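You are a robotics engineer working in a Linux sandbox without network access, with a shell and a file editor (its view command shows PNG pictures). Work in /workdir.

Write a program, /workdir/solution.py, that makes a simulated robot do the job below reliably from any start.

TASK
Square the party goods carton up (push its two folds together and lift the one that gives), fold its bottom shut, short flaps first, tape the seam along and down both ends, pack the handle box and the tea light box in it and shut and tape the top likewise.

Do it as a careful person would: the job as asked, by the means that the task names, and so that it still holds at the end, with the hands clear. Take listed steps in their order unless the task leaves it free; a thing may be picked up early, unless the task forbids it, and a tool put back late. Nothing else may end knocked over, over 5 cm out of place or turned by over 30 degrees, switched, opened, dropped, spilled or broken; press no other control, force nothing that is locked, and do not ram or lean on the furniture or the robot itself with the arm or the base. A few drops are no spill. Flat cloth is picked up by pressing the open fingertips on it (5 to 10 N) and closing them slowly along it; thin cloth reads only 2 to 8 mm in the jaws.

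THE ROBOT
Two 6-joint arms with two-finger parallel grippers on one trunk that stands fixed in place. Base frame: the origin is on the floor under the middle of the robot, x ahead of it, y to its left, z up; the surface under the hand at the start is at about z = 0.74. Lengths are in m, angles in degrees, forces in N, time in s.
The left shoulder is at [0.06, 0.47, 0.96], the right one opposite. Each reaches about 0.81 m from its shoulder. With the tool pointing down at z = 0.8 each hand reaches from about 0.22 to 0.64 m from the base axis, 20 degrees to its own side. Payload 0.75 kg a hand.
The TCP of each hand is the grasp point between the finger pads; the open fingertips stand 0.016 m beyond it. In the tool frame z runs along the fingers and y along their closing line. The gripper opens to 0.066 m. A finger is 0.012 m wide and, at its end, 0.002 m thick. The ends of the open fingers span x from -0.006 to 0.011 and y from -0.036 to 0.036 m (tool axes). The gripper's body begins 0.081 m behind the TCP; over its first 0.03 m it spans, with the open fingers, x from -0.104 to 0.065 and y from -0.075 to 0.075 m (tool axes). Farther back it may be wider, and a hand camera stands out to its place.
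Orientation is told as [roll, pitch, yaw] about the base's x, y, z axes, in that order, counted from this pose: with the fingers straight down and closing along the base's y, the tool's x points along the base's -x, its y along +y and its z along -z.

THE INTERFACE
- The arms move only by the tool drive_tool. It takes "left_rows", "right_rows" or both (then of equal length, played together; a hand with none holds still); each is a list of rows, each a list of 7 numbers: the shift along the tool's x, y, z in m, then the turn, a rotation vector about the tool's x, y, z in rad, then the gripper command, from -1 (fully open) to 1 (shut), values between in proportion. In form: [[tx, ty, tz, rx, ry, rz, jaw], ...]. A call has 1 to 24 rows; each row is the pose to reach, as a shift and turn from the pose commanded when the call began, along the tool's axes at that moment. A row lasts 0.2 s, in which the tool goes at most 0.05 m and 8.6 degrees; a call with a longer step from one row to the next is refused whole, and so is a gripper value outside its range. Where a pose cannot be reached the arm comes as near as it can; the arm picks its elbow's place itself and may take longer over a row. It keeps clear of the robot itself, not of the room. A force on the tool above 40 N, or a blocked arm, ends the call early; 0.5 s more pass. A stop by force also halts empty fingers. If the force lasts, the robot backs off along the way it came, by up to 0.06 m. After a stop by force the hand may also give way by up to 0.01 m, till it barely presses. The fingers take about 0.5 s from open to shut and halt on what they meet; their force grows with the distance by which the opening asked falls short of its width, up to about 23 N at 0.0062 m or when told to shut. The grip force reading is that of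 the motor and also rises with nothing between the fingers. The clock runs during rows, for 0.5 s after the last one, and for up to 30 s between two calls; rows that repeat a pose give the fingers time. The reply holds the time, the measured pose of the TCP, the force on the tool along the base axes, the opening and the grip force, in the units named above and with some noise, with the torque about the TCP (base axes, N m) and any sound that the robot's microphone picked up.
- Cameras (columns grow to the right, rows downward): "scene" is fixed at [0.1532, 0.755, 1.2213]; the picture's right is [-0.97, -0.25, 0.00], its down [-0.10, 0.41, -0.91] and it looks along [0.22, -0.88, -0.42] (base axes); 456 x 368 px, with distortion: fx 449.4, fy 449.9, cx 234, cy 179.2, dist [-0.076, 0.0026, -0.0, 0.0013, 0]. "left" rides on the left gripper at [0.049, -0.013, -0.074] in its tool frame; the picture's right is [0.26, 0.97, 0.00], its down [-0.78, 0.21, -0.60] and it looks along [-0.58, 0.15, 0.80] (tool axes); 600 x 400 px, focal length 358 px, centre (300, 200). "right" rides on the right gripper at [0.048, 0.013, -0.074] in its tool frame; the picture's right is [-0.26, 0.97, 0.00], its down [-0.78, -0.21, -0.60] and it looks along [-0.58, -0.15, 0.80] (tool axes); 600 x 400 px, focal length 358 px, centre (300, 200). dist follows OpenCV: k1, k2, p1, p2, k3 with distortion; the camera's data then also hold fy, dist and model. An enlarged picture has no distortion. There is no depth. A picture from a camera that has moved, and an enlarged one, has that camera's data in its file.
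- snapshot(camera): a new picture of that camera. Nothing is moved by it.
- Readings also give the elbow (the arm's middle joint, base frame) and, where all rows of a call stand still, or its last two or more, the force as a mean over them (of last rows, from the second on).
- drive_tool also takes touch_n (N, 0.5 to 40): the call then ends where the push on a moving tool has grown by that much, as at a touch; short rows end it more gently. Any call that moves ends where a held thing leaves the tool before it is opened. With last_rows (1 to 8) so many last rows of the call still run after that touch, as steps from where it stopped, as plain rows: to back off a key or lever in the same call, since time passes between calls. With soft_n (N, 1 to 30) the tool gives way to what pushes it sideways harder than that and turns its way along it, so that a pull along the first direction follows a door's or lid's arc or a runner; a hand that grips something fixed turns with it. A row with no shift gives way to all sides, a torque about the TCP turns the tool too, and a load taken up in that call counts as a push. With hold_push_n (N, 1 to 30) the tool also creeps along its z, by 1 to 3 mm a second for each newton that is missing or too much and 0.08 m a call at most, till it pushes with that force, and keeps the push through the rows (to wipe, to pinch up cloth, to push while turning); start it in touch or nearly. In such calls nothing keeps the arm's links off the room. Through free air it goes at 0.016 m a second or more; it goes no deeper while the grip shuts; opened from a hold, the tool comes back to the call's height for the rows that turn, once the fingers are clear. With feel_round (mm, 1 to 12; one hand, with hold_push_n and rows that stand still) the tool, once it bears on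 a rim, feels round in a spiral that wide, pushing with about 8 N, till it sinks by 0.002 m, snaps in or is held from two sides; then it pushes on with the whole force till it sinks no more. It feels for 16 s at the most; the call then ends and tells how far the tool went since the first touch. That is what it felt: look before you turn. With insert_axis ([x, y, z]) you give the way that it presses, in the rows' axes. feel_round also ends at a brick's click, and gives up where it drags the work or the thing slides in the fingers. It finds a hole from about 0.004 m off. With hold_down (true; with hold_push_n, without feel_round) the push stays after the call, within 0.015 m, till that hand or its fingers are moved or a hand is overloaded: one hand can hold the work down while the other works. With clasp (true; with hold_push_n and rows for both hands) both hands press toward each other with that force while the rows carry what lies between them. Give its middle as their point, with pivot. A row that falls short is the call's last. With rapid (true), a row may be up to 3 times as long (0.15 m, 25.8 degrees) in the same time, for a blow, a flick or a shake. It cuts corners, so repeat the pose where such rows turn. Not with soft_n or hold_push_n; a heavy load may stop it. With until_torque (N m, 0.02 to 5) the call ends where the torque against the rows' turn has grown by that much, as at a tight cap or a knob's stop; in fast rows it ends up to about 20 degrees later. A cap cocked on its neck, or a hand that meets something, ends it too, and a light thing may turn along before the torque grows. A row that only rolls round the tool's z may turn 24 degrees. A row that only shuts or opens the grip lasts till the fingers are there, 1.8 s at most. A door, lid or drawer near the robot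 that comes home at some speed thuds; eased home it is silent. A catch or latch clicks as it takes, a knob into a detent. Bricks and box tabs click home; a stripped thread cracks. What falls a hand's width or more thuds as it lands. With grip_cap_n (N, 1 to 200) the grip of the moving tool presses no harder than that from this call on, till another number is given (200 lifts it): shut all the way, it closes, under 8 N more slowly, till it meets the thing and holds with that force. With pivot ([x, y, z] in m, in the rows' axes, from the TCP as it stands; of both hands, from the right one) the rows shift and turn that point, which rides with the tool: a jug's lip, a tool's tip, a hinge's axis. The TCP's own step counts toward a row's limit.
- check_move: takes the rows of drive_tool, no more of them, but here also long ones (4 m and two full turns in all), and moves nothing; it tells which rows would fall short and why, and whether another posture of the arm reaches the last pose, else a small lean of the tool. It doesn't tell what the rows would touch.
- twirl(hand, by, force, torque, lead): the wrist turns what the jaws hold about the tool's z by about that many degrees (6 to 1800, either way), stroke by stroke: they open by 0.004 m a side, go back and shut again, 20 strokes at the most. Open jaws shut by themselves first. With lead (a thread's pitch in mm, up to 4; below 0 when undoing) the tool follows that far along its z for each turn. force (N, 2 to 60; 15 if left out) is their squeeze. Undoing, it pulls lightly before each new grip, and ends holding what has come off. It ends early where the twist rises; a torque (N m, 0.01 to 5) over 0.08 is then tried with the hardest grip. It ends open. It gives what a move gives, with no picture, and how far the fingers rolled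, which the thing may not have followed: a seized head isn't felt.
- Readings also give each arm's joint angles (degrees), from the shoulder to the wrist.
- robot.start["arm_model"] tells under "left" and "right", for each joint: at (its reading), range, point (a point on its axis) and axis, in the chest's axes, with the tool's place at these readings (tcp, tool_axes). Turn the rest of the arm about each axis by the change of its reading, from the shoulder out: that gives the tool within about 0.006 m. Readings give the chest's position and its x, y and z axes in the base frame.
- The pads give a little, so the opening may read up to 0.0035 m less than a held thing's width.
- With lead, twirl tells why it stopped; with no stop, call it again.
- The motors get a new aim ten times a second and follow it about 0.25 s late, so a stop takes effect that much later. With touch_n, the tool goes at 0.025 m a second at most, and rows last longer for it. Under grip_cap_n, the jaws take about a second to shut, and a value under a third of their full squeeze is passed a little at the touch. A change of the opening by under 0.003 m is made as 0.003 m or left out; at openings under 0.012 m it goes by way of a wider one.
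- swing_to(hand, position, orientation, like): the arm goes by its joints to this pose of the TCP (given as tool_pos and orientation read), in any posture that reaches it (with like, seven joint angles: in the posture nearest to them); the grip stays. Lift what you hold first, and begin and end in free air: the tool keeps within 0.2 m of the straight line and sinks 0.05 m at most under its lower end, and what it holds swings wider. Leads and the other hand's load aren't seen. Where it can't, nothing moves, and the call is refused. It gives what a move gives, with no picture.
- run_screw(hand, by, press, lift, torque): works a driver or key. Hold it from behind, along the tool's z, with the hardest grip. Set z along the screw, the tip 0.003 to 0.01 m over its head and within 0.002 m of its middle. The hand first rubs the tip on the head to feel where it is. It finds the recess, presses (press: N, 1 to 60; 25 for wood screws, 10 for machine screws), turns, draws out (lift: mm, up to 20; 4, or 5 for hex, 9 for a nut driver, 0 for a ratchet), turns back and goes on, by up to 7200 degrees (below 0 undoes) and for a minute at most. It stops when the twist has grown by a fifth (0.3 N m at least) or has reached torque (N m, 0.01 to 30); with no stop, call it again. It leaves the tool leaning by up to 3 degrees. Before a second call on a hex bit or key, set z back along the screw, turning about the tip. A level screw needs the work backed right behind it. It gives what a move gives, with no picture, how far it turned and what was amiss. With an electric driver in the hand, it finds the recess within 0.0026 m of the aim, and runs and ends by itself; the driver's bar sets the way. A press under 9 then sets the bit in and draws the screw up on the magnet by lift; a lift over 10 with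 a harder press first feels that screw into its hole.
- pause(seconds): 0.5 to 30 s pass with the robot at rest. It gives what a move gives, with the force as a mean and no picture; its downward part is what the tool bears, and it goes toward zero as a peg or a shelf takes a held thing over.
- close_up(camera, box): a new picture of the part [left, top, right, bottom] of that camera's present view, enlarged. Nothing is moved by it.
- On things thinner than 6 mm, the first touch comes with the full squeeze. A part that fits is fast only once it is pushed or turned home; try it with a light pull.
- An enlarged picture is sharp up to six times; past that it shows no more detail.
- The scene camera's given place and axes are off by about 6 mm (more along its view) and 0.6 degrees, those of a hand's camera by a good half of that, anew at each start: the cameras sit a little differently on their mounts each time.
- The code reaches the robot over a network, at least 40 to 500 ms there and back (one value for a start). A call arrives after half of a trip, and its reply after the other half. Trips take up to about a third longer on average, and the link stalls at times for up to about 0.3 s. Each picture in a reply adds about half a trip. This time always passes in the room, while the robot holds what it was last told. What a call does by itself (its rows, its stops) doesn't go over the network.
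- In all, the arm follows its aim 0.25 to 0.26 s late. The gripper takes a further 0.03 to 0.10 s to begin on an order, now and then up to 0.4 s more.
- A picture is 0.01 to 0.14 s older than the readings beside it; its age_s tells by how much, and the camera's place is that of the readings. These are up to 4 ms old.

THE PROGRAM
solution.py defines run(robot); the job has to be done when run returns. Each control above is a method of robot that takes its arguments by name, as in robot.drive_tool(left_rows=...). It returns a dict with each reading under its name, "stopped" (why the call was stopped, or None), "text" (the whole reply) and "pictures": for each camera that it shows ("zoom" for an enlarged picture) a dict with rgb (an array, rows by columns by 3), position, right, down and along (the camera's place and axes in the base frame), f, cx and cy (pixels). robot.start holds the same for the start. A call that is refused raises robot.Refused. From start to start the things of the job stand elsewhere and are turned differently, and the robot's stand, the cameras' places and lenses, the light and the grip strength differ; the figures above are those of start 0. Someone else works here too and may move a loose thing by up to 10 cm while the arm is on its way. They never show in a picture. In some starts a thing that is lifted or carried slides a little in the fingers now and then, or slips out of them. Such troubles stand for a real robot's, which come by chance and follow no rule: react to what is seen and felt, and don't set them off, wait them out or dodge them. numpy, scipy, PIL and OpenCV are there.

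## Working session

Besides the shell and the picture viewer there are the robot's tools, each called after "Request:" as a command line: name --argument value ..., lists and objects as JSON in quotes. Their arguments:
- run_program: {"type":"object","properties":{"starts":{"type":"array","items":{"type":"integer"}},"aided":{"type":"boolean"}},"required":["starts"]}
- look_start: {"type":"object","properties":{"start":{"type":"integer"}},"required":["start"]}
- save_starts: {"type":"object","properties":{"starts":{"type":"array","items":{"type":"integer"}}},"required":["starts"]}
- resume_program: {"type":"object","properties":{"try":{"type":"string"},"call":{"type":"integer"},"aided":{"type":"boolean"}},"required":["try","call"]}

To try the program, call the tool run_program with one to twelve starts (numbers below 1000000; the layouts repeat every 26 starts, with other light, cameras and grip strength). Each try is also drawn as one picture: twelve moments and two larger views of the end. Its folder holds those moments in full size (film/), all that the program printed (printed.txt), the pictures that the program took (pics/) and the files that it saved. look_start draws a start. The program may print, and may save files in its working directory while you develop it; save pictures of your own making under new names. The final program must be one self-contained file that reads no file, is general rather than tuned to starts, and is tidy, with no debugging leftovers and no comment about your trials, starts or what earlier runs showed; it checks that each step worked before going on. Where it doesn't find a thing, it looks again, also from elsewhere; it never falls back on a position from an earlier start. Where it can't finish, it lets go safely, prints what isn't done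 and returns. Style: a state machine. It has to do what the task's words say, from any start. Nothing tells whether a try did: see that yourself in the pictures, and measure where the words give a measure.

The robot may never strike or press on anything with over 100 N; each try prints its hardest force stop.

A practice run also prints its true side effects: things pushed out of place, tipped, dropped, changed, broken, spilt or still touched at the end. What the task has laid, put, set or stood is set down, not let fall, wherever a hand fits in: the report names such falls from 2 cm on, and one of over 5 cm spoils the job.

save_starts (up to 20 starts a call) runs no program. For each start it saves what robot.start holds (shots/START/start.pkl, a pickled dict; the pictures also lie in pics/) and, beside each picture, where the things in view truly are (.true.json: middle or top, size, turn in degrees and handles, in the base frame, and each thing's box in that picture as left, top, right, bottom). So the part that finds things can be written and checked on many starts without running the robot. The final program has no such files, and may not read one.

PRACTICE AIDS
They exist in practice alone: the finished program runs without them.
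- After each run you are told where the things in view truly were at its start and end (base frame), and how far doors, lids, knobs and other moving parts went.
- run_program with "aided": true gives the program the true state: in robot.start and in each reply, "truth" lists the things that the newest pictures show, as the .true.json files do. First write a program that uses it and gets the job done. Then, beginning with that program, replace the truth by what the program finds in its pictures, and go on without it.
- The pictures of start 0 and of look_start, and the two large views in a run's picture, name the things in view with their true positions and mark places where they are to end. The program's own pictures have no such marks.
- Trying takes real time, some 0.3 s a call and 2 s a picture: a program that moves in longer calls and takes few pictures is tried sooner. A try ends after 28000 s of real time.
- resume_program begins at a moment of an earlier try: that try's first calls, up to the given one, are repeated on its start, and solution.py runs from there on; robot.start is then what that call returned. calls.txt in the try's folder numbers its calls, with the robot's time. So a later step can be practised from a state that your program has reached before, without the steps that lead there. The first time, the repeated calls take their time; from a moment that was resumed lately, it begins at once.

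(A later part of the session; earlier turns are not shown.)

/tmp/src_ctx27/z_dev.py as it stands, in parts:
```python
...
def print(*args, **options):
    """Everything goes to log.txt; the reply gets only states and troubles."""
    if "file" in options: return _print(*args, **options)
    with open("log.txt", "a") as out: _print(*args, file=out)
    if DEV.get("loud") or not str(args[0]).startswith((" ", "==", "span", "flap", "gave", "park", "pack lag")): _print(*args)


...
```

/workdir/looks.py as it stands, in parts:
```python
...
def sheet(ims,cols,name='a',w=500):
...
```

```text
truly, at the start (base frame, m): handle box middle [0.294, 0.181, 0.759], turned 98.0 degrees; party goods carton inside top [0.244, -0.121, 0.828], turned -70.0 degrees; tea light box middle [0.427, 0.163, 0.758], turned -115.0 degrees; party goods carton left wall middle [0.283, -0.069, 0.749], turned to 2.0 degrees (shut 90.0, open 0.0); party goods carton front top flap middle [0.393, -0.067, 0.742], turned to 0.0 degrees (shut 90.0, open 0.0); party goods carton left top flap middle [0.377, -0.035, 0.749], turned to 0.0 degrees (shut 90.0, open 0.0); party goods carton back wall middle [0.353, -0.262, 0.752], turned to 178.0 degrees (shut 90.0, open 0.0); party goods carton front bottom flap middle [0.198, -0.138, 0.742], turned to 0.0 degrees (shut 90.0, open 0.0); party goods carton left bottom flap middle [0.189, -0.104, 0.749], turned to 0.0 degrees (shut 90.0, open 0.0); party goods carton back top flap middle [0.451, -0.226, 0.752], turned to 0.0 degrees (shut 90.0, open 0.0); party goods carton back bottom flap middle [0.256, -0.297, 0.752], turned to 0.0 degrees (shut 90.0, open 0.0); carton leaflet middle [0.683, -0.224, 0.873], turned -87.0 degrees
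truly, at the end (base frame, m): party goods carton middle [0.378, -0.198, 0.802], turned 165.0 degrees; carton leaflet middle [0.683, -0.224, 0.873], turned -87.0 degrees; party goods carton back top flap middle [0.409, -0.072, 0.863], turned to 90.1 degrees (shut 90.0, open 0.0); party goods carton left top flap middle [0.475, -0.136, 0.859], turned to 89.9 degrees (shut 90.0, open 0.0); party goods carton back wall middle [0.421, -0.03, 0.802], turned to 91.2 degrees (shut 90.0, open 0.0); party goods carton right top flap middle [0.324, -0.093, 0.859], turned to 90.6 degrees (shut 90.0, open 0.0); party goods carton left wall middle [0.517, -0.146, 0.802], turned to 88.8 degrees (shut 90.0, open 0.0); party goods carton front top flap middle [0.39, -0.157, 0.863], turned to 90.2 degrees (shut 90.0, open 0.0); party goods carton right wall middle [0.282, -0.082, 0.802], turned to 88.8 degrees (shut 90.0, open 0.0); blue tape gun middle [0.358, -0.542, 0.769], turned 3.0 degrees
truly, parts that move: party goods carton left wall turns from 90 (shut) to 0 (open) degrees: 2 at the start, 2 to 133.2 on the way, 88.8 at the end; party goods carton front top flap turns from 90 (shut) to 0 (open) degrees: 0 at the start, -13.3 to 90.3 on the way, 90.2 at the end; party goods carton left top flap turns from 90 (shut) to 0 (open) degrees: 0 at the start, 0 to 148.8 on the way, 89.9 at the end; party goods carton back wall turns from 90 (shut) to 0 (open) degrees: 178 at the start, 46.8 to 178 on the way, 91.2 at the end; party goods carton front bottom flap turns from 90 (shut) to 0 (open) degrees: 0 at the start, -6.1 to 90.3 on the way, 90 at the end; party goods carton left bottom flap turns from 90 (shut) to 0 (open) degrees: 0 at the start, -2.2 to 160.5 on the way, 89.8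 at the end; party goods carton back top flap turns from 90 (shut) to 0 (open) degrees: 0 at the start, -14.9 to 90.3 on the way, 90.1 at the end; party goods carton back bottom flap turns from 90 (shut) to 0 (open) degrees: 0 at the start, -6 to 90.3 on the way, 90 at the end
The carton is packed, shut and taped.

start 276: the program ran to its end; ended at 1292 s after 684 calls; force stops 0; side effects: none; picture: runs/175_start276/film.png
truly, at the start (base frame, m): party goods carton middle [0.336, -0.152, 0.742], turned -78.0 degrees; handle box middle [0.441, 0.188, 0.759], turned -85.0 degrees; party goods carton inside top [0.283, -0.163, 0.828], turned -78.0 degrees; tea light box middle [0.284, 0.082, 0.758], turned 57.0 degrees; party goods carton left wall middle [0.329, -0.117, 0.749], turned to 2.0 degrees (shut 90.0, open 0.0); party goods carton left bottom flap middle [0.231, -0.137, 0.749], turned to 0.0 degrees (shut 90.0, open 0.0); party goods carton front bottom flap middle [0.234, -0.172, 0.742], turned to 0.0 degrees (shut 90.0, open 0.0); party goods carton left top flap middle [0.427, -0.097, 0.749], turned to 0.0 degrees (shut 90.0, open 0.0); party goods carton back wall middle [0.37, -0.318, 0.752], turned to 178.0 degrees (shut 90.0, open 0.0); party goods carton back bottom flap middle [0.269, -0.339, 0.752], turned to 0.0 degrees (shut 90.0, open 0.0); party goods carton front top flap middle [0.438, -0.131, 0.742], turned to 0.0 degrees (shut 90.0, open 0.0); party goods carton back top flap middle [0.472, -0.297, 0.752], turned to 0.0 degrees (shut 90.0, open 0.0)
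truly, at the end (base frame, m): party goods carton middle [0.377, -0.194, 0.802], turned 165.0 degrees; party goods carton back top flap middle [0.41, -0.068, 0.863], turned to 90.4 degrees (shut 90.0, open 0.0); carton leaflet middle [0.762, -0.312, 0.873], turned -87.0 degrees; party goods carton back wall middle [0.421, -0.026, 0.802], turned to 90.5 degrees (shut 90.0, open 0.0); party goods carton right top flap middle [0.323, -0.089, 0.857], turned to 93.4 degrees (shut 90.0, open 0.0); party goods carton left top flap middle [0.475, -0.131, 0.858], turned to 91.6 degrees (shut 90.0, open 0.0); party goods carton front top flap middle [0.389, -0.152, 0.863], turned to 90.3 degrees (shut 90.0, open 0.0); party goods carton left wall middle [0.517, -0.142, 0.802], turned to 89.5 degrees (shut 90.0, open 0.0); party goods carton right wall middle [0.282, -0.078, 0.802], turned to 89.5 degrees (shut 90.0, open 0.0); blue tape gun middle [0.517, -0.62, 0.769], turned 2.0 degrees
truly, parts that move: party goods carton left wall turns from 90 (shut) to 0 (open) degrees: 2 at the start, 2 to 129.8 on the way, 89.5 at the end; party goods carton left bottom flap turns from 90 (shut) to 0 (open) degrees: 0 at the start, 0 to 166.7 on the way, 89.8 at the end; party goods carton front bottom flap turns from 90 (shut) to 0 (open) degrees: 0 at the start, -3.2 to 90.8 on the way, 90 at the end; party goods carton left top flap turns from 90 (shut) to 0 (open) degrees: 0 at the start, 0 to 148.9 on the way, 91.6 at the end; party goods carton back wall turns from 90 (shut) to 0 (open) degrees: 178 at the start, 50.2 to 178 on the way, 90.5 at the end; party goods carton back bottom flap turns from 90 (shut) to 0 (open) degrees: 0 at the start, -2.7 to 90.7 on the way, 90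 at the end; party goods carton front top flap turns from 90 (shut) to 0 (open) degrees: 0 at the start, -7.2 to 90.5 on the way, 90.3 at the end; party goods carton back top flap turns from 90 (shut) to 0 (open) degrees: 0 at the start, -8.5 to 90.5 on the way, 90.4 at the end
The carton is packed, shut and taped.

start 277: the program ran to its end; ended at 1438 s after 686 calls; force stops 0; side effects: none; picture: runs/175_start277/film.png
truly, at the start (base frame, m): party goods carton middle [0.404, -0.048, 0.742], turned -80.0 degrees; handle box middle [0.32, 0.164, 0.759], turned 39.0 degrees; party goods carton inside top [0.35, -0.057, 0.828], turned -80.0 degrees; tea light box middle [0.522, 0.239, 0.758], turned -4.0 degrees; party goods carton front bottom flap middle [0.302, -0.065, 0.742], turned to 0.0 degrees (shut 90.0, open 0.0); party goods carton left bottom flap middle [0.3, -0.03, 0.749], turned to 0.0 degrees (shut 90.0, open 0.0); party goods carton left wall middle [0.398, -0.014, 0.749], turned to 2.0 degrees (shut 90.0, open 0.0); party goods carton back bottom flap middle [0.33, -0.233, 0.752], turned to 0.0 degrees (shut 90.0, open 0.0); party goods carton back wall middle [0.433, -0.216, 0.752], turned to 178.0 degrees (shut 90.0, open 0.0); party goods carton left top flap middle [0.497, 0.003, 0.749], turned to 0.0 degrees (shut 90.0, open 0.0); party goods carton front top flap middle [0.507, -0.031, 0.742], turned to 0.0 degrees (shut 90.0, open 0.0); party goods carton back top flap middle [0.535, -0.198, 0.752], turned to 0.0 degrees (shut 90.0, open 0.0)
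truly, at the end (base frame, m): party goods carton middle [0.387, -0.189, 0.802], turned 168.0 degrees; party goods carton back top flap middle [0.411, -0.06, 0.863], turned to 90.2 degrees (shut 90.0, open 0.0); party goods carton left top flap middle [0.48, -0.121, 0.859], turned to 90.3 degrees (shut 90.0, open 0.0); party goods carton back wall middle [0.42, -0.018, 0.802], turned to 91.4 degrees (shut 90.0, open 0.0); party goods carton left wall middle [0.523, -0.129, 0.802], turned to 88.6 degrees (shut 90.0, open 0.0); party goods carton right top flap middle [0.327, -0.086, 0.857], turned to 92.4 degrees (shut 90.0, open 0.0); party goods carton front top flap middle [0.396, -0.146, 0.863], turned to 90.2 degrees (shut 90.0, open 0.0); carton leaflet middle [0.764, -0.135, 0.873], turned -90.0 degrees; party goods carton right wall middle [0.284, -0.078, 0.802], turned to 88.6 degrees (shut 90.0, open 0.0); blue tape gun middle [0.399, -0.488, 0.769], turned 11.0 degrees
truly, parts that move: party goods carton front bottom flap turns from 90 (shut) to 0 (open) degrees: 0 at the start, -2.4 to 90.5 on the way, 90 at the end; party goods carton left bottom flap turns from 90 (shut) to 0 (open) degrees: 0 at the start, -0.5 to 162.8 on the way, 89.8 at the end; party goods carton left wall turns from 90 (shut) to 0 (open) degrees: 2 at the start, 2 to 134.5 on the way, 88.6 at the end; party goods carton back bottom flap turns from 90 (shut) to 0 (open) degrees: 0 at the start, -4.3 to 90.4 on the way, 90 at the end; party goods carton back wall turns from 90 (shut) to 0 (open) degrees: 178 at the start, 45.5 to 178 on the way, 91.4 at the end; party goods carton left top flap turns from 90 (shut) to 0 (open) degrees: 0 at the start, 0 to 160.4 on the way, 90.3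 at the end; party goods carton front top flap turns from 90 (shut) to 0 (open) degrees: 0 at the start, -10.9 to 90.5 on the way, 90.2 at the end; party goods carton back top flap turns from 90 (shut) to 0 (open) degrees: 0 at the start, -11.9 to 90.4 on the way, 90.2 at the end
The carton is packed, shut and taped.

start 278: the program ran to its end; ended at 1284 s after 711 calls; force stops 0; side effects: none; picture: runs/175_start278/film.png
truly, at the start (base frame, m): handle box middle [0.295, 0.243, 0.759], turned 10.0 degrees; party goods carton inside top [0.234, -0.003, 0.828], turned -88.0 degrees; tea light box middle [0.47, 0.32, 0.758], turned 103.0 degrees; party goods carton front top flap middle [0.393, 0.003, 0.742], turned to 0.0 degrees (shut 90.0, open 0.0); party goods carton left top flap middle [0.387, 0.038, 0.749], turned to 0.0 degrees (shut 90.0, open 0.0); party goods carton left wall middle [0.287, 0.034, 0.749], turned to 2.0 degrees (shut 90.0, open 0.0); party goods carton back wall middle [0.295, -0.171, 0.752], turned to 178.0 degrees (shut 90.0, open 0.0); party goods carton back top flap middle [0.399, -0.167, 0.752], turned to 0.0 degrees (shut 90.0, open 0.0); party goods carton front bottom flap middle [0.185, -0.005, 0.742], turned to 0.0 degrees (shut 90.0, open 0.0); party goods carton left bottom flap middle [0.188, 0.03, 0.749], turned to 0.0 degrees (shut 90.0, open 0.0); party goods carton back bottom flap middle [0.192, -0.175, 0.752], turned to 0.0 degrees (shut 90.0, open 0.0); carton leaflet middle [0.687, -0.056, 0.873], turned -95.0 degrees; blue tape gun middle [0.402, -0.431, 0.769], turned 10.0 degrees
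truly, at the end (base frame, m): party goods carton middle [0.379, -0.188, 0.802], turned 163.0 degrees; party goods carton back top flap middle [0.414, -0.063, 0.863], turned to 90.2 degrees (shut 90.0, open 0.0); party goods carton back wall middle [0.427, -0.022, 0.802], turned to 91.3 degrees (shut 90.0, open 0.0); party goods carton left top flap middle [0.477, -0.129, 0.859], turned to 90.0 degrees (shut 90.0, open 0.0); party goods carton right top flap middle [0.328, -0.081, 0.859], turned to 90.1 degrees (shut 90.0, open 0.0); party goods carton left wall middle [0.519, -0.141, 0.802], turned to 88.7 degrees (shut 90.0, open 0.0); party goods carton front top flap middle [0.391, -0.147, 0.863], turned to 90.1 degrees (shut 90.0, open 0.0); blue tape gun middle [0.4, -0.432, 0.769], turned 8.0 degrees; party goods carton right wall middle [0.286, -0.069, 0.802], turned to 88.7 degrees (shut 90.0, open 0.0); carton leaflet middle [0.687, -0.056, 0.873], turned -95.0 degrees
truly, parts that move: party goods carton front top flap turns from 90 (shut) to 0 (open) degrees: 0 at the start, -16.8 to 90.3 on the way, 90.1 at the end; party goods carton left top flap turns from 90 (shut) to 0 (open) degrees: 0 at the start, -1.8 to 148.7 on the way, 90 at the end; party goods carton left wall turns from 90 (shut) to 0 (open) degrees: 2 at the start, 2 to 123.7 on the way, 88.7 at the end; party goods carton back wall turns from 90 (shut) to 0 (open) degrees: 178 at the start, 56.3 to 178 on the way, 91.3 at the end; party goods carton back top flap turns from 90 (shut) to 0 (open) degrees: 0 at the start, -12.1 to 90.3 on the way, 90.2 at the end; party goods carton front bottom flap turns from 90 (shut) to 0 (open) degrees: 0 at the start, -6.5 to 90.3 on the way, 90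 at the end; party goods carton left bottom flap turns from 90 (shut) to 0 (open) degrees: 0 at the start, -1.2 to 159.1 on the way, 89.7 at the end; party goods carton back bottom flap turns from 90 (shut) to 0 (open) degrees: 0 at the start, -6.8 to 90.3 on the way, 90 at the end
The carton is packed, shut and taped.

start 279: the program ran to its end; ended at 1662 s after 878 calls; force stops 0; side effects: none; picture: runs/175_start279/film.png
truly, at the start (base frame, m): handle box middle [0.359, 0.301, 0.759], turned 87.0 degrees; party goods carton inside top [0.281, 0.017, 0.828], turned -95.0 degrees; tea light box middle [0.482, 0.263, 0.758], turned 174.0 degrees; party goods carton back wall middle [0.322, -0.156, 0.752], turned to 178.0 degrees (shut 90.0, open 0.0); party goods carton left wall middle [0.338, 0.048, 0.749], turned to 2.0 degrees (shut 90.0, open 0.0); party goods carton back top flap middle [0.425, -0.165, 0.752], turned to 0.0 degrees (shut 90.0, open 0.0); party goods carton front top flap middle [0.439, 0.005, 0.742], turned to 0.0 degrees (shut 90.0, open 0.0); party goods carton left top flap middle [0.438, 0.04, 0.749], turned to 0.0 degrees (shut 90.0, open 0.0); party goods carton back bottom flap middle [0.218, -0.148, 0.752], turned to 0.0 degrees (shut 90.0, open 0.0); party goods carton front bottom flap middle [0.232, 0.021, 0.742], turned to 0.0 degrees (shut 90.0, open 0.0); party goods carton left bottom flap middle [0.239, 0.056, 0.749], turned to 0.0 degrees (shut 90.0, open 0.0)
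truly, at the end (base frame, m): party goods carton middle [0.393, -0.19, 0.802], turned 171.0 degrees; carton leaflet middle [0.737, -0.251, 0.873], turned -91.0 degrees; party goods carton back top flap middle [0.409, -0.061, 0.863], turned to 90.0 degrees (shut 90.0, open 0.0); party goods carton left top flap middle [0.482, -0.118, 0.859], turned to 89.7 degrees (shut 90.0, open 0.0); party goods carton back wall middle [0.416, -0.018, 0.802], turned to 91.6 degrees (shut 90.0, open 0.0); party goods carton front top flap middle [0.4, -0.148, 0.863], turned to 89.9 degrees (shut 90.0, open 0.0); party goods carton left wall middle [0.525, -0.123, 0.802], turned to 88.4 degrees (shut 90.0, open 0.0); party goods carton right top flap middle [0.327, -0.091, 0.859], turned to 90.7 degrees (shut 90.0, open 0.0); party goods carton right wall middle [0.284, -0.085, 0.802], turned to 88.4 degrees (shut 90.0, open 0.0); blue tape gun middle [0.448, -0.56, 0.769], turned 3.0 degrees
truly, parts that move: party goods carton back wall turns from 90 (shut) to 0 (open) degrees: 178 at the start, 45 to 178 on the way, 91.6 at the end; party goods carton left wall turns from 90 (shut) to 0 (open) degrees: 2 at the start, 2 to 135 on the way, 88.4 at the end; party goods carton back top flap turns from 90 (shut) to 0 (open) degrees: 0 at the start, -15.2 to 90.3 on the way, 90 at the end; party goods carton front top flap turns from 90 (shut) to 0 (open) degrees: 0 at the start, -10.5 to 90.3 on the way, 89.9 at the end; party goods carton left top flap turns from 90 (shut) to 0 (open) degrees: 0 at the start, 0 to 148.7 on the way, 89.7 at the end; party goods carton back bottom flap turns from 90 (shut) to 0 (open) degrees: 0 at the start, -5.8 to 90.4 on the way, 89.9 at the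 end; party goods carton front bottom flap turns from 90 (shut) to 0 (open) degrees: 0 at the start, -2 to 90.4 on the way, 90 at the end; party goods carton left bottom flap turns from 90 (shut) to 0 (open) degrees: 0 at the start, -2.7 to 160.7 on the way, 89.8 at the end
The carton is packed, shut and taped.

start 280: the program ran to its end; ended at 1259 s after 767 calls; force stops 0; side effects: none; picture: runs/175_start280/film.png
truly, at the start (base frame, m): party goods carton middle [0.337, -0.141, 0.742], turned -79.0 degrees; handle box middle [0.323, 0.063, 0.759], turned 166.0 degrees; party goods carton inside top [0.284, -0.151, 0.828], turned -79.0 degrees; tea light box middle [0.448, 0.262, 0.758], turned 94.0 degrees; party goods carton left wall middle [0.331, -0.106, 0.749], turned to 2.0 degrees (shut 90.0, open 0.0); party goods carton left top flap middle [0.429, -0.088, 0.749], turned to 0.0 degrees (shut 90.0, open 0.0); party goods carton front top flap middle [0.439, -0.121, 0.742], turned to 0.0 degrees (shut 90.0, open 0.0); party goods carton left bottom flap middle [0.233, -0.125, 0.749], turned to 0.0 degrees (shut 90.0, open 0.0); party goods carton front bottom flap middle [0.235, -0.16, 0.742], turned to 0.0 degrees (shut 90.0, open 0.0); party goods carton back wall middle [0.369, -0.308, 0.752], turned to 178.0 degrees (shut 90.0, open 0.0); party goods carton back bottom flap middle [0.267, -0.327, 0.752], turned to 0.0 degrees (shut 90.0, open 0.0); party goods carton back top flap middle [0.471, -0.288, 0.752], turned to 0.0 degrees (shut 90.0, open 0.0); carton leaflet middle [0.693, -0.096, 0.873], turned -92.0 degrees
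truly, at the end (base frame, m): party goods carton middle [0.373, -0.2, 0.802], turned 170.0 degrees; party goods carton back top flap middle [0.395, -0.071, 0.863], turned to 90.5 degrees (shut 90.0, open 0.0); party goods carton back wall middle [0.403, -0.029, 0.802], turned to 90.5 degrees (shut 90.0, open 0.0); party goods carton left top flap middle [0.466, -0.128, 0.857], turned to 92.9 degrees (shut 90.0, open 0.0); party goods carton right top flap middle [0.311, -0.1, 0.856], turned to 93.9 degrees (shut 90.0, open 0.0); party goods carton front top flap middle [0.381, -0.157, 0.863], turned to 90.3 degrees (shut 90.0, open 0.0); party goods carton left wall middle [0.508, -0.136, 0.802], turned to 89.5 degrees (shut 90.0, open 0.0); carton leaflet middle [0.693, -0.096, 0.873], turned -92.0 degrees; party goods carton right wall middle [0.268, -0.093, 0.802], turned to 89.5 degrees (shut 90.0, open 0.0)
truly, parts that move: party goods carton left wall turns from 90 (shut) to 0 (open) degrees: 2 at the start, 2 to 135 on the way, 89.5 at the end; party goods carton left top flap turns from 90 (shut) to 0 (open) degrees: 0 at the start, -1.1 to 149.1 on the way, 92.9 at the end; party goods carton front top flap turns from 90 (shut) to 0 (open) degrees: 0 at the start, -9.8 to 90.7 on the way, 90.3 at the end; party goods carton left bottom flap turns from 90 (shut) to 0 (open) degrees: 0 at the start, -0.5 to 163.7 on the way, 89.8 at the end; party goods carton front bottom flap turns from 90 (shut) to 0 (open) degrees: 0 at the start, -1.5 to 91 on the way, 90.2 at the end; party goods carton back wall turns from 90 (shut) to 0 (open) degrees: 178 at the start, 45 to 178 on the way, 90.5 at the end; party goods carton back bottom flap turns from 90 (shut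) to 0 (open) degrees: 0 at the start, -3 to 90.8 on the way, 90.2 at the end; party goods carton back top flap turns from 90 (shut) to 0 (open) degrees: 0 at the start, -12.2 to 90.6 on the way, 90.5 at the end
square_up: stopped in row 6 (right hand): the arm was blocked
The carton is packed, shut and taped.

start 281: the program ran to its end; ended at 1153 s after 731 calls; force stops 0; side effects: none; picture: runs/175_start281/film.png
truly, at the start (base frame, m): party goods carton middle [0.421, -0.072, 0.742], turned -70.0 degrees; handle box middle [0.527, 0.256, 0.759], turned -52.0 degrees; party goods carton inside top [0.37, -0.091, 0.828], turned -70.0 degrees; tea light box middle [0.654, 0.102, 0.758], turned 23.0 degrees; party goods carton left bottom flap middle [0.315, -0.074, 0.749], turned to 0.0 degrees (shut 90.0, open 0.0); party goods carton front bottom flap middle [0.324, -0.108, 0.742], turned to 0.0 degrees (shut 90.0, open 0.0); party goods carton left wall middle [0.409, -0.039, 0.749], turned to 2.0 degrees (shut 90.0, open 0.0); party goods carton back bottom flap middle [0.383, -0.267, 0.752], turned to 0.0 degrees (shut 90.0, open 0.0); party goods carton back wall middle [0.48, -0.231, 0.752], turned to 178.0 degrees (shut 90.0, open 0.0); party goods carton left top flap middle [0.502, -0.004, 0.749], turned to 0.0 degrees (shut 90.0, open 0.0); party goods carton front top flap middle [0.518, -0.035, 0.742], turned to 0.0 degrees (shut 90.0, open 0.0); party goods carton back top flap middle [0.578, -0.194, 0.752], turned to 0.0 degrees (shut 90.0, open 0.0)
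truly, at the end (base frame, m): party goods carton middle [0.375, -0.2, 0.802], turned 168.0 degrees; party goods carton back top flap middle [0.395, -0.071, 0.863], turned to 90.3 degrees (shut 90.0, open 0.0); party goods carton back wall middle [0.404, -0.029, 0.802], turned to 92.1 degrees (shut 90.0, open 0.0); party goods carton right top flap middle [0.312, -0.097, 0.856], turned to 93.7 degrees (shut 90.0, open 0.0); party goods carton left top flap middle [0.466, -0.132, 0.859], turned to 90.8 degrees (shut 90.0, open 0.0); party goods carton front top flap middle [0.383, -0.158, 0.863], turned to 90.0 degrees (shut 90.0, open 0.0); carton leaflet middle [0.78, -0.219, 0.873], turned -91.0 degrees; party goods carton left wall middle [0.509, -0.139, 0.802], turned to 87.9 degrees (shut 90.0, open 0.0); party goods carton right wall middle [0.27, -0.09, 0.802], turned to 87.9 degrees (shut 90.0, open 0.0); blue tape gun middle [0.54, -0.604, 0.769], turned 23.0 degrees
truly, parts that move: party goods carton left bottom flap turns from 90 (shut) to 0 (open) degrees: 0 at the start, 0 to 168.4 on the way, 89.8 at the end; party goods carton front bottom flap turns from 90 (shut) to 0 (open) degrees: 0 at the start, -6.7 to 90.6 on the way, 90 at the end; party goods carton left wall turns from 90 (shut) to 0 (open) degrees: 2 at the start, 2 to 128.9 on the way, 87.9 at the end; party goods carton back bottom flap turns from 90 (shut) to 0 (open) degrees: 0 at the start, -5.8 to 90.4 on the way, 90 at the end; party goods carton back wall turns from 90 (shut) to 0 (open) degrees: 178 at the start, 51.1 to 178 on the way, 92.1 at the end; party goods carton left top flap turns from 90 (shut) to 0 (open) degrees: 0 at the start, -3 to 149.2 on the way, 90.8 at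 the end; party goods carton front top flap turns from 90 (shut) to 0 (open) degrees: 0 at the start, -10.9 to 90.4 on the way, 90 at the end; party goods carton back top flap turns from 90 (shut) to 0 (open) degrees: 0 at the start, -11.4 to 90.4 on the way, 90.3 at the end
make_room: the tea light box is not in the hand
The carton is packed, shut and taped.

start 282: the program ran to its end; ended at 1329 s after 755 calls; force stops 0; side effects: none; picture: runs/175_start282/film.png
truly, at the start (base frame, m): handle box middle [0.278, 0.023, 0.759], turned -6.0 degrees; party goods carton inside top [0.332, -0.295, 0.828], turned -93.0 degrees; tea light box middle [0.404, -0.06, 0.758], turned 87.0 degrees; small bucket middle [0.41, 0.544, 0.794], turned -102.0 degrees; small bucket middle [0.425, 0.712, 0.794], turned -76.0 degrees; party goods carton back bottom flap middle [0.275, -0.463, 0.752], turned to 0.0 degrees (shut 90.0, open 0.0); party goods carton front bottom flap middle [0.283, -0.293, 0.742], turned to 0.0 degrees (shut 90.0, open 0.0); party goods carton back wall middle [0.379, -0.467, 0.752], turned to 178.0 degrees (shut 90.0, open 0.0); party goods carton left bottom flap middle [0.288, -0.258, 0.749], turned to 0.0 degrees (shut 90.0, open 0.0); party goods carton left wall middle [0.388, -0.262, 0.749], turned to 2.0 degrees (shut 90.0, open 0.0); small bucket middle [0.415, 0.88, 0.794], turned -86.0 degrees; party goods carton back top flap middle [0.482, -0.472, 0.752], turned to 0.0 degrees (shut 90.0, open 0.0); party goods carton front top flap middle [0.49, -0.302, 0.742], turned to 0.0 degrees (shut 90.0, open 0.0); party goods carton left top flap middle [0.488, -0.267, 0.749], turned to 0.0 degrees (shut 90.0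, open 0.0); blue tape gun middle [0.444, -0.684, 0.769], turned 20.0 degrees
truly, at the end (base frame, m): party goods carton middle [0.375, -0.195, 0.802], turned 169.0 degrees; carton leaflet middle [0.692, -0.314, 0.873], turned -90.0 degrees; party goods carton back top flap middle [0.399, -0.067, 0.863], turned to 90.3 degrees (shut 90.0, open 0.0); party goods carton back wall middle [0.407, -0.024, 0.802], turned to 90.7 degrees (shut 90.0, open 0.0); party goods carton left top flap middle [0.468, -0.125, 0.859], turned to 90.0 degrees (shut 90.0, open 0.0); party goods carton right top flap middle [0.314, -0.094, 0.857], turned to 92.3 degrees (shut 90.0, open 0.0); party goods carton left wall middle [0.511, -0.133, 0.802], turned to 89.3 degrees (shut 90.0, open 0.0); party goods carton front top flap middle [0.384, -0.153, 0.863], turned to 90.2 degrees (shut 90.0, open 0.0); party goods carton right wall middle [0.272, -0.086, 0.802], turned to 89.3 degrees (shut 90.0, open 0.0)
truly, parts that move: party goods carton back bottom flap turns from 90 (shut) to 0 (open) degrees: 0 at the start, -3.7 to 90.5 on the way, 90 at the end; party goods carton front bottom flap turns from 90 (shut) to 0 (open) degrees: 0 at the start, -2.7 to 90.6 on the way, 90 at the end; party goods carton back wall turns from 90 (shut) to 0 (open) degrees: 178 at the start, 45 to 178 on the way, 90.7 at the end; party goods carton left bottom flap turns from 90 (shut) to 0 (open) degrees: 0 at the start, -0.8 to 163.7 on the way, 89.8 at the end; party goods carton left wall turns from 90 (shut) to 0 (open) degrees: 2 at the start, 2 to 135 on the way, 89.3 at the end; party goods carton back top flap turns from 90 (shut) to 0 (open) degrees: 0 at the start, -14.7 to 90.4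 on the way, 90.3 at the end; party goods carton front top flap turns from 90 (shut) to 0 (open) degrees: 0 at the start, -12.5 to 90.4 on the way, 90.2 at the end; party goods carton left top flap turns from 90 (shut) to 0 (open) degrees: 0 at the start, -0.9 to 149.2 on the way, 90 at the end
make_room: the tea light box lies out of reach
The carton is packed, shut and taped.

start 283: the program ran to its end; ended at 1233 s after 766 calls; force stops 0; side effects: none; picture: runs/175_start283/film.png
truly, at the start (base frame, m): party goods carton middle [0.488, -0.247, 0.742], turned -92.0 degrees; handle box middle [0.384, -0.008, 0.759], turned 140.0 degrees; party goods carton inside top [0.433, -0.245, 0.828], turned -92.0 degrees; tea light box middle [0.556, 0.004, 0.758], turned -72.0 degrees; party goods carton back bottom flap middle [0.378, -0.413, 0.752], turned to 0.0 degrees (shut 90.0, open 0.0); party goods carton right bottom flap middle [0.381, -0.449, 0.745], turned to -0.0 degrees (shut 90.0, open 0.0); party goods carton back wall middle [0.482, -0.417, 0.752], turned to 178.0 degrees (shut 90.0, open 0.0); party goods carton front bottom flap middle [0.384, -0.244, 0.742], turned to 0.0 degrees (shut 90.0, open 0.0); party goods carton left bottom flap middle [0.389, -0.209, 0.749], turned to 0.0 degrees (shut 90.0, open 0.0); party goods carton left wall middle [0.489, -0.212, 0.749], turned to 2.0 degrees (shut 90.0, open 0.0); party goods carton back top flap middle [0.585, -0.421, 0.752], turned to 0.0 degrees (shut 90.0, open 0.0); party goods carton front top flap middle [0.591, -0.251, 0.742], turned to 0.0 degrees (shut 90.0, open 0.0); party goods carton left top flap middle [0.589, -0.216, 0.749], turned to 0.0 degrees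 (shut 90.0, open 0.0)
truly, at the end (base frame, m): party goods carton middle [0.37, -0.186, 0.802], turned 165.0 degrees; party goods carton back top flap middle [0.399, -0.059, 0.863], turned to 90.2 degrees (shut 90.0, open 0.0); carton leaflet middle [0.738, -0.264, 0.873], turned -88.0 degrees; party goods carton back wall middle [0.41, -0.017, 0.802], turned to 91.9 degrees (shut 90.0, open 0.0); party goods carton right top flap middle [0.314, -0.08, 0.857], turned to 93.1 degrees (shut 90.0, open 0.0); party goods carton left top flap middle [0.466, -0.123, 0.859], turned to 89.9 degrees (shut 90.0, open 0.0); party goods carton front top flap middle [0.381, -0.144, 0.863], turned to 90.2 degrees (shut 90.0, open 0.0); party goods carton left wall middle [0.508, -0.133, 0.802], turned to 88.1 degrees (shut 90.0, open 0.0); party goods carton right wall middle [0.272, -0.07, 0.802], turned to 88.1 degrees (shut 90.0, open 0.0)
truly, parts that move: party goods carton back bottom flap turns from 90 (shut) to 0 (open) degrees: 0 at the start, -12.9 to 90.4 on the way, 90 at the end; party goods carton right bottom flap turns from 90 (shut) to 0 (open) degrees: -0 at the start, -3.5 to 161.7 on the way, 89.7 at the end; party goods carton back wall turns from 90 (shut) to 0 (open) degrees: 178 at the start, 52.7 to 178 on the way, 91.9 at the end; party goods carton front bottom flap turns from 90 (shut) to 0 (open) degrees: 0 at the start, -10.1 to 90.5 on the way, 90 at the end; party goods carton left bottom flap turns from 90 (shut) to 0 (open) degrees: 0 at the start, 0 to 167.1 on the way, 89.7 at the end; party goods carton left wall turns from 90 (shut) to 0 (open) degrees: 2 at the start, 2 to 127.3 on the way, 88.1 at the end; party goods carton back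 top flap turns from 90 (shut) to 0 (open) degrees: 0 at the start, -12.2 to 90.4 on the way, 90.2 at the end; party goods carton front top flap turns from 90 (shut) to 0 (open) degrees: 0 at the start, -13.5 to 90.5 on the way, 90.2 at the end
crease_short_flaps: the short flaps do not pass the rim
pack: the tea light box is not seen
The carton is packed, shut and taped.
```

```bash
cd /workdir; cp solution.py /tmp/final_175.py; rm -rf /tmp/src_175; cp -r src /tmp/src_175; cat /tmp/ends.py; cat /tmp/pj.py; cat looks.py | head -40; ls runs/175_start272 runs/175_start272/film; ls runs/175_start272/pics | tail -30
```

```text
import sys; sys.path.insert(0,'/workdir')
from vt import *
import glob
run=sys.argv[1]
ims=[]
for d in sorted(glob.glob('/workdir/runs/%s_start*'%run)):
    f=sorted(glob.glob(d+'/film/11_*.png'))[0]; im=np.array(Image.open(f).convert('RGB')); h,w=im.shape[:2]
    ims.append((im[:int(h*0.85),int(w*0.25):int(w*0.95)],d[-3:]))
sheet(ims,4,'a',380); print(im.shape)
import sys,json; sys.path.insert(0,'/workdir')
from vt import *
from PIL import Image
def pic(run,n,cam):
    p=json.load(open('/workdir/runs/%s/pics/%03d_%s.json'%(run,n,cam))); p['rgb']=np.array(Image.open('/workdir/runs/%s/pics/%03d_%s.png'%(run,n,cam)).convert('RGB')); return p
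def view(run,n,cam):
    p=pic(run,n,cam)
    return View(p) if cam=='scene' else View(p,vec(*p['position'])+0.08*vec(*p['along']))
import glob,pickle,sys,numpy as np
from PIL import Image, ImageDraw
def load(pattern):
    out=[]
    for f in sorted(glob.glob('/workdir/runs/'+pattern)):
        d=pickle.load(open(f,'rb')); d['file']=f[14:-4]; out.append(d)
    return out
def sheet(ims,cols,name='a',w=500):
    ims=[(Image.fromarray(np.ascontiguousarray(i).astype(np.uint8)).convert('RGB'),t) for i,t in ims]
    ims=[(i.resize((w,int(i.height*w/i.width)),Image.LANCZOS),t) for i,t in ims]
    h=max(i.height for i,_ in ims)
    W=Image.new('RGB',(w*cols,h*((len(ims)+cols-1)//cols)))
    for k,(i,t) in enumerate(ims):
        ImageDraw.Draw(i).text((3,3),t,fill=(255,255,0)); W.paste(i,((k%cols)*w,(k//cols)*h))
    W.save('/workdir/view/%s.png'%name)
runs/175_start272:
calls.txt
film
film.png
pics
printed.txt
solution.py

runs/175_start272/film:
00_0s.png
01_60s.png
02_146s.png
03_258s.png
04_374s.png
05_542s.png
06_652s.png
07_802s.png
08_859s.png
09_942s.png
10_1109s.png
11_1140s.png
690_left.json
690_left.png
692_left.json
692_left.png
694_left.json
694_left.png
696_left.json
696_left.png
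698_left.json
698_left.png
700_left.json
700_left.png
702_left.json
702_left.png
744_right.json
744_right.png
745_scene.json
745_scene.png
748_left.json
748_left.png
749_right.json
749_right.png
750_scene.json
750_scene.png
752_left.json
752_left.png
753_right.json
753_right.png
755_left.json
755_left.png
```

```bash
cd /workdir; python3 /tmp/ends.py 175; python3 -c "
from PIL import Image; print(Image.open('view/a.png').size)"
```

```text
(400, 640, 3)
(1520, 864)
```

View /workdir/view/a.png

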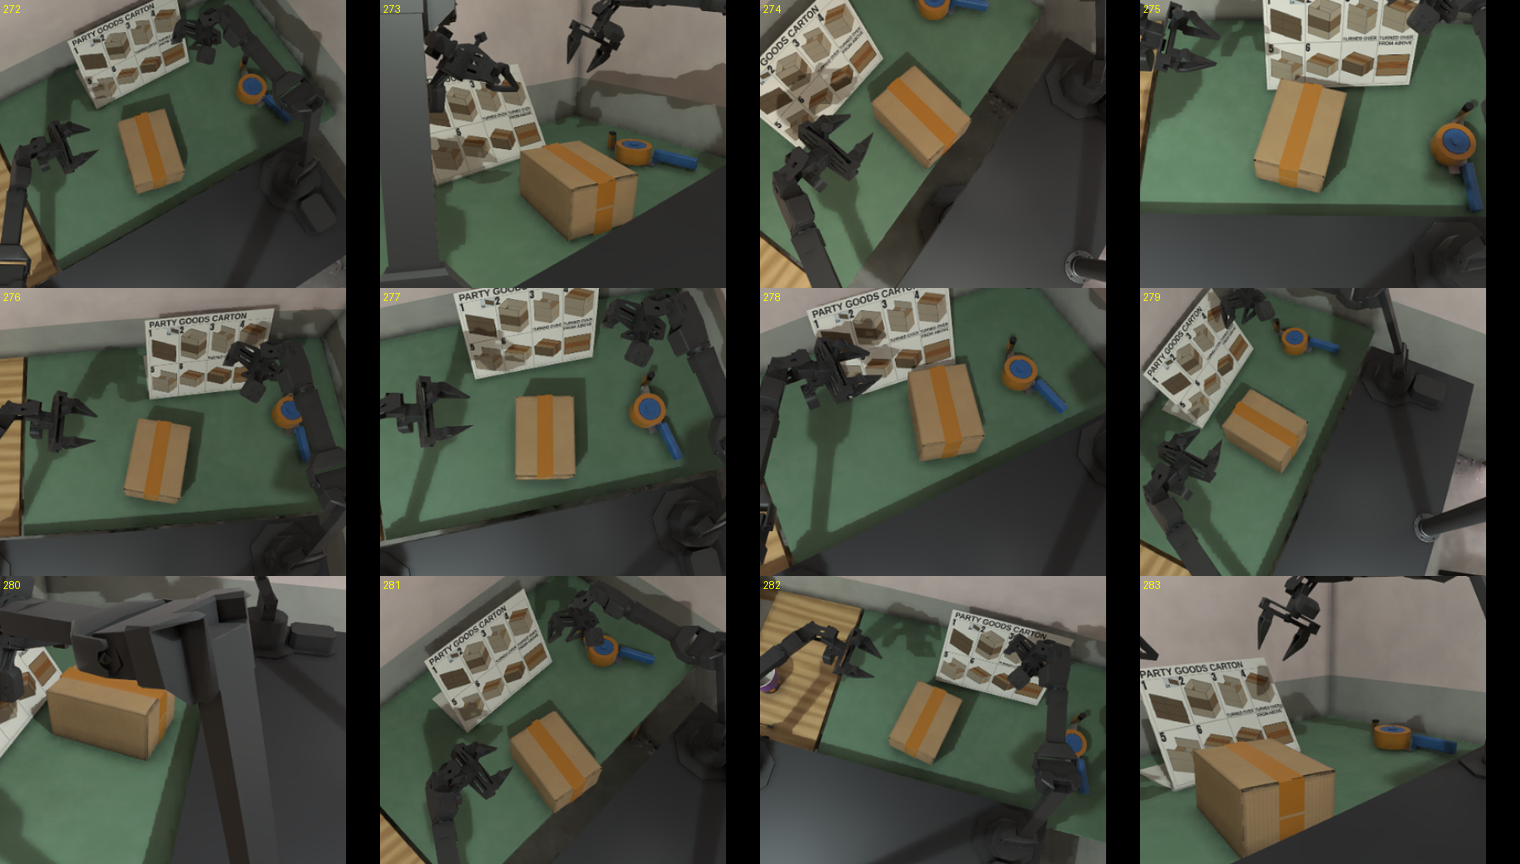

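```bash
cd /workdir; grep -n "def check_tape" -A48 solution.py; for d in runs/175_start*; do echo $d $(ls $d/pics/*.png | tail -8 | xargs -n1 basename); done
```

```text
2444:    def check_tape(self):
2445-        """The flaps have to lie flat, and the tape has to be seen along the seam and down both ends."""
2446-        rips, flat = self.rips[self.end], min(self.see_standing(CLOSED, SPRUNG).long_flaps) > 70
2447-        if rips["near"]:
2448-            bare = self.see_bare_ends()
2449-            for wall in bare:
2450-                rips[wall] = min(rips[wall], 1)
2451-            self.work.watch_from_left(self.carton, TOP[self.end])
2452-            with contextlib.suppress(Unseen):
2453-                if self.eyes.bare_seam(self.carton, self.end) < 0.008:
2454-                    flat = True
2455-                    if not bare:
2456-                        self.done.add(f"tape the {self.end}")
2457-        if not flat:
2458-            self.done.discard(f"fold the {self.end} shut")
2459-        if f"tape the {self.end}" not in self.done and self.visited("check_tape") < MOST_PASSES:
2460-            return "turn_for_taping"
2461-        return "turn_over" if flat and self.end == "bottom" else None
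2462-
2463-    # ------------------------------------------------------------------------ packing
2464-
2465-    def turn_over(self):
2466-        self.work.roll(self.see_standing(CLOSED, SPRUNG).place, TURNED_OVER, TURN_OVER)
2467-        self.carton = TURNED_OVER
2468-        return "check_turned"
2469-
2470-    def check_turned(self):
2471-        if self.see(self.carton.point(z=RIM["bottom"] - 0.06), lambda: self.eyes.tape_on_top(self.carton)):
2472-            return "turn_over"
2473-        self.end = "top"
2474-        return "spread_long_flaps"
2475-
2476-    def spread_long_flaps(self):
2477-        """The carton has stood on these flaps, and one that leans in bars the short flaps' way."""
2478-        if not self.steer_to(TURNED_OVER, self.see_standing(UPRIGHT), 0.05):
2479-            return "spread_long_flaps"
2480-        self.work.bend_flaps(SPREADING, self.carton, TURNED_OVER, RIM["top"], fresh=False)
2481-        self.carton = TURNED_OVER
2482-        return "turn_back"
2483-
2484-    def turn_back(self):
2485-        if not self.steer_to(WORK["top"], self.see_standing(UPRIGHT), 0.015):
2486-            return "turn_back"
2487-        return "pack" if self.to_pack() else "break_short_flaps"
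2488-
2489-    def pack(self):
2490-        name = self.to_pack()[0]
2491-        carton, place = self.see_standing(UPRIGHT).place, self.see_box(name)
2492-        self.visits[self.end, name] += 1
runs/175_start272 744_right.png 745_scene.png 748_left.png 749_right.png 750_scene.png 752_left.png 753_right.png 755_left.png
runs/175_start273 768_right.png 769_scene.png 772_left.png 773_right.png 774_scene.png 776_left.png 777_right.png 779_left.png
runs/175_start274 693_right.png 694_scene.png 697_left.png 698_right.png 699_scene.png 701_left.png 702_right.png 704_left.png
runs/175_start275 752_right.png 753_scene.png 756_left.png 757_right.png 758_scene.png 760_left.png 761_right.png 763_left.png
runs/175_start276 720_right.png 721_scene.png 724_left.png 725_right.png 726_scene.png 728_left.png 729_right.png 731_left.png
runs/175_start277 724_right.png 725_scene.png 728_left.png 729_right.png 730_scene.png 732_left.png 733_right.png 735_left.png
runs/175_start278 747_right.png 748_scene.png 751_left.png 752_right.png 753_scene.png 755_left.png 756_right.png 758_left.png
runs/175_start279 917_right.png 918_scene.png 921_left.png 922_right.png 923_scene.png 925_left.png 926_right.png 928_left.png
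runs/175_start280 798_right.png 804_right.png 808_left.png 809_right.png 810_scene.png 812_left.png 813_right.png 815_left.png
runs/175_start281 767_right.png 768_scene.png 771_left.png 772_right.png 773_scene.png 775_left.png 776_right.png 778_left.png
runs/175_start282 790_right.png 791_scene.png 794_left.png 795_right.png 796_scene.png 798_left.png 799_right.png 801_left.png
runs/175_start283 802_right.png 803_scene.png 806_left.png 807_right.png 808_scene.png 810_left.png 811_right.png 813_left.png
```

```bash
cd /workdir; cat > /tmp/walls.py <<'E'
import sys,glob; sys.path.insert(0,'/workdir')
import numpy as np
from PIL import Image
from looks import sheet
run=sys.argv[1]; ims=[]
for d in sorted(glob.glob('/workdir/runs/%s_start*'%run)):
    fs=sorted(glob.glob(d+'/pics/*.png'),key=lambda f:int(f.split('/')[-1].split('_')[0]))
    for f in fs[-3:-1]:
        im=np.array(Image.open(f).convert('RGB'))
        ims.append((im[20:380,90:510],d[-3:]+' '+f.split('/')[-1]))
sheet(ims,6,'a',270)
E
python3 /tmp/walls.py 175
```

```text
(no output)
```

View /workdir/view/a.png

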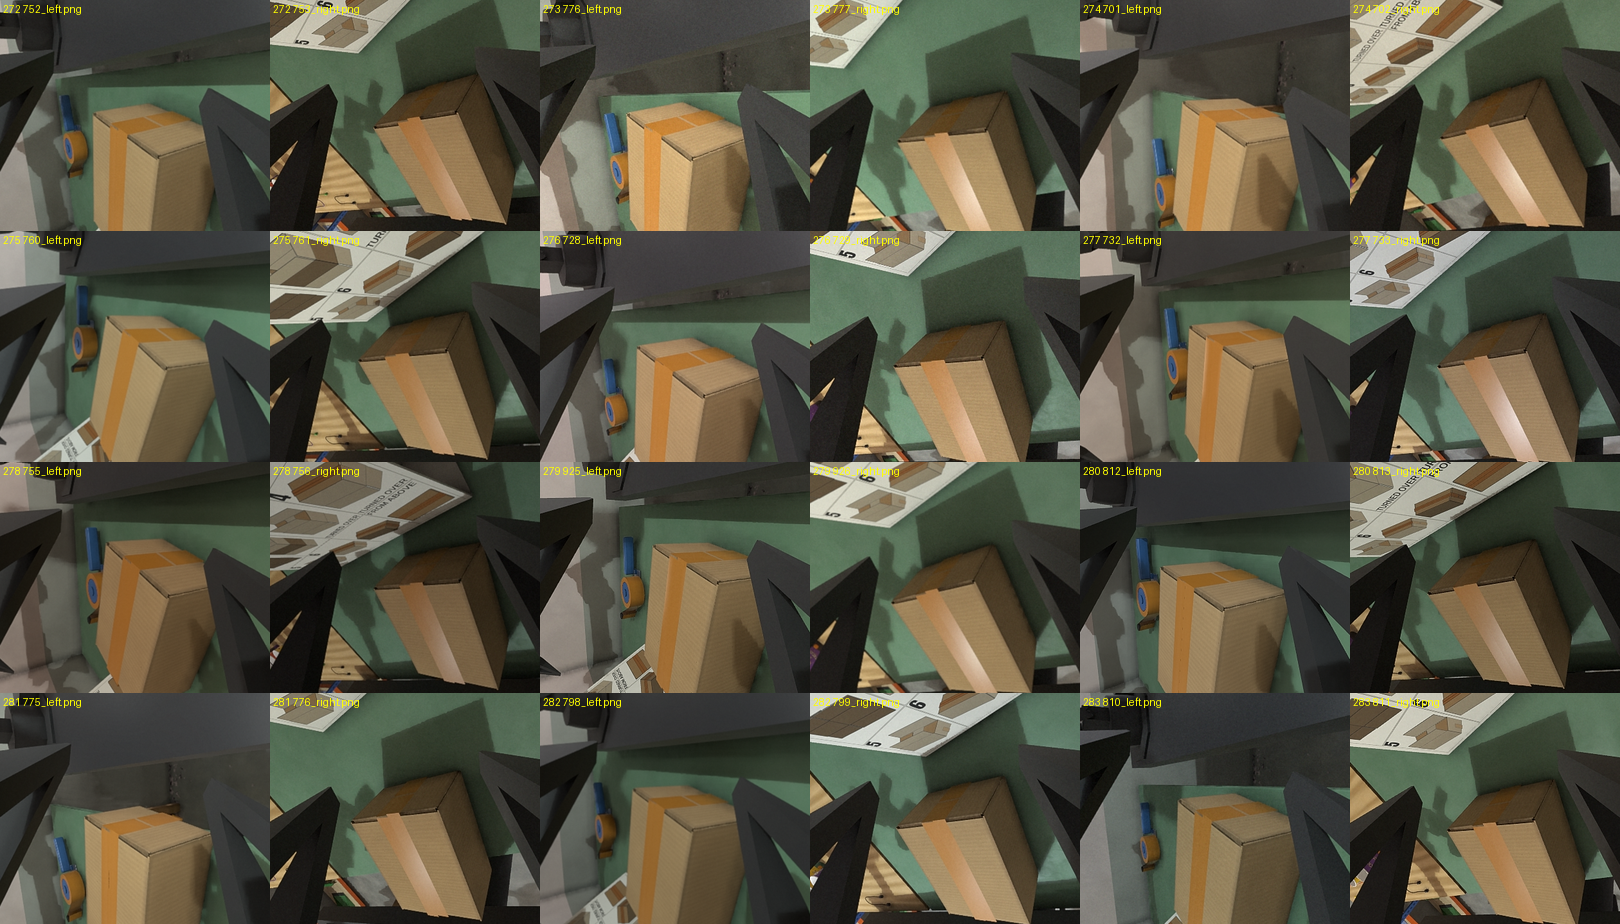

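```bash
cd /workdir; cat > /tmp/far.py <<'E'
import sys,glob; sys.path.insert(0,'/workdir')
import numpy as np, cv2
from PIL import Image
from looks import sheet
run=sys.argv[1]; ims=[]
for d in sorted(glob.glob('/workdir/runs/%s_start*'%run)):
    fs=sorted(glob.glob(d+'/pics/*.png'),key=lambda f:int(f.split('/')[-1].split('_')[0]))
    f=fs[-2]
    im=np.array(Image.open(f).convert('RGB'))[120:260,220:440].astype(np.float32)
    im=cv2.GaussianBlur(im,(0,0),0.9)
    g=im.mean(2,keepdims=True); im=g+(im-g)*1.6
    ims.append((np.clip(im*2.6,0,255),d[-3:]))
sheet(ims,4,'a',380)
E
python3 /tmp/far.py 175; cat runs/175_start273/printed.txt; grep -n -i "force\|left the tool" runs/175_start273/calls.txt | cut -c1-220 | head
```

```text
take_gun: stopped in row 13 (right hand): the held thing left the tool
fetch_gun: stopped in row 4 (right hand): the force on the tool passed its limit at 48 N (the readings are from after the stop) (hand on the other arm)
The carton is packed, shut and taped.
```

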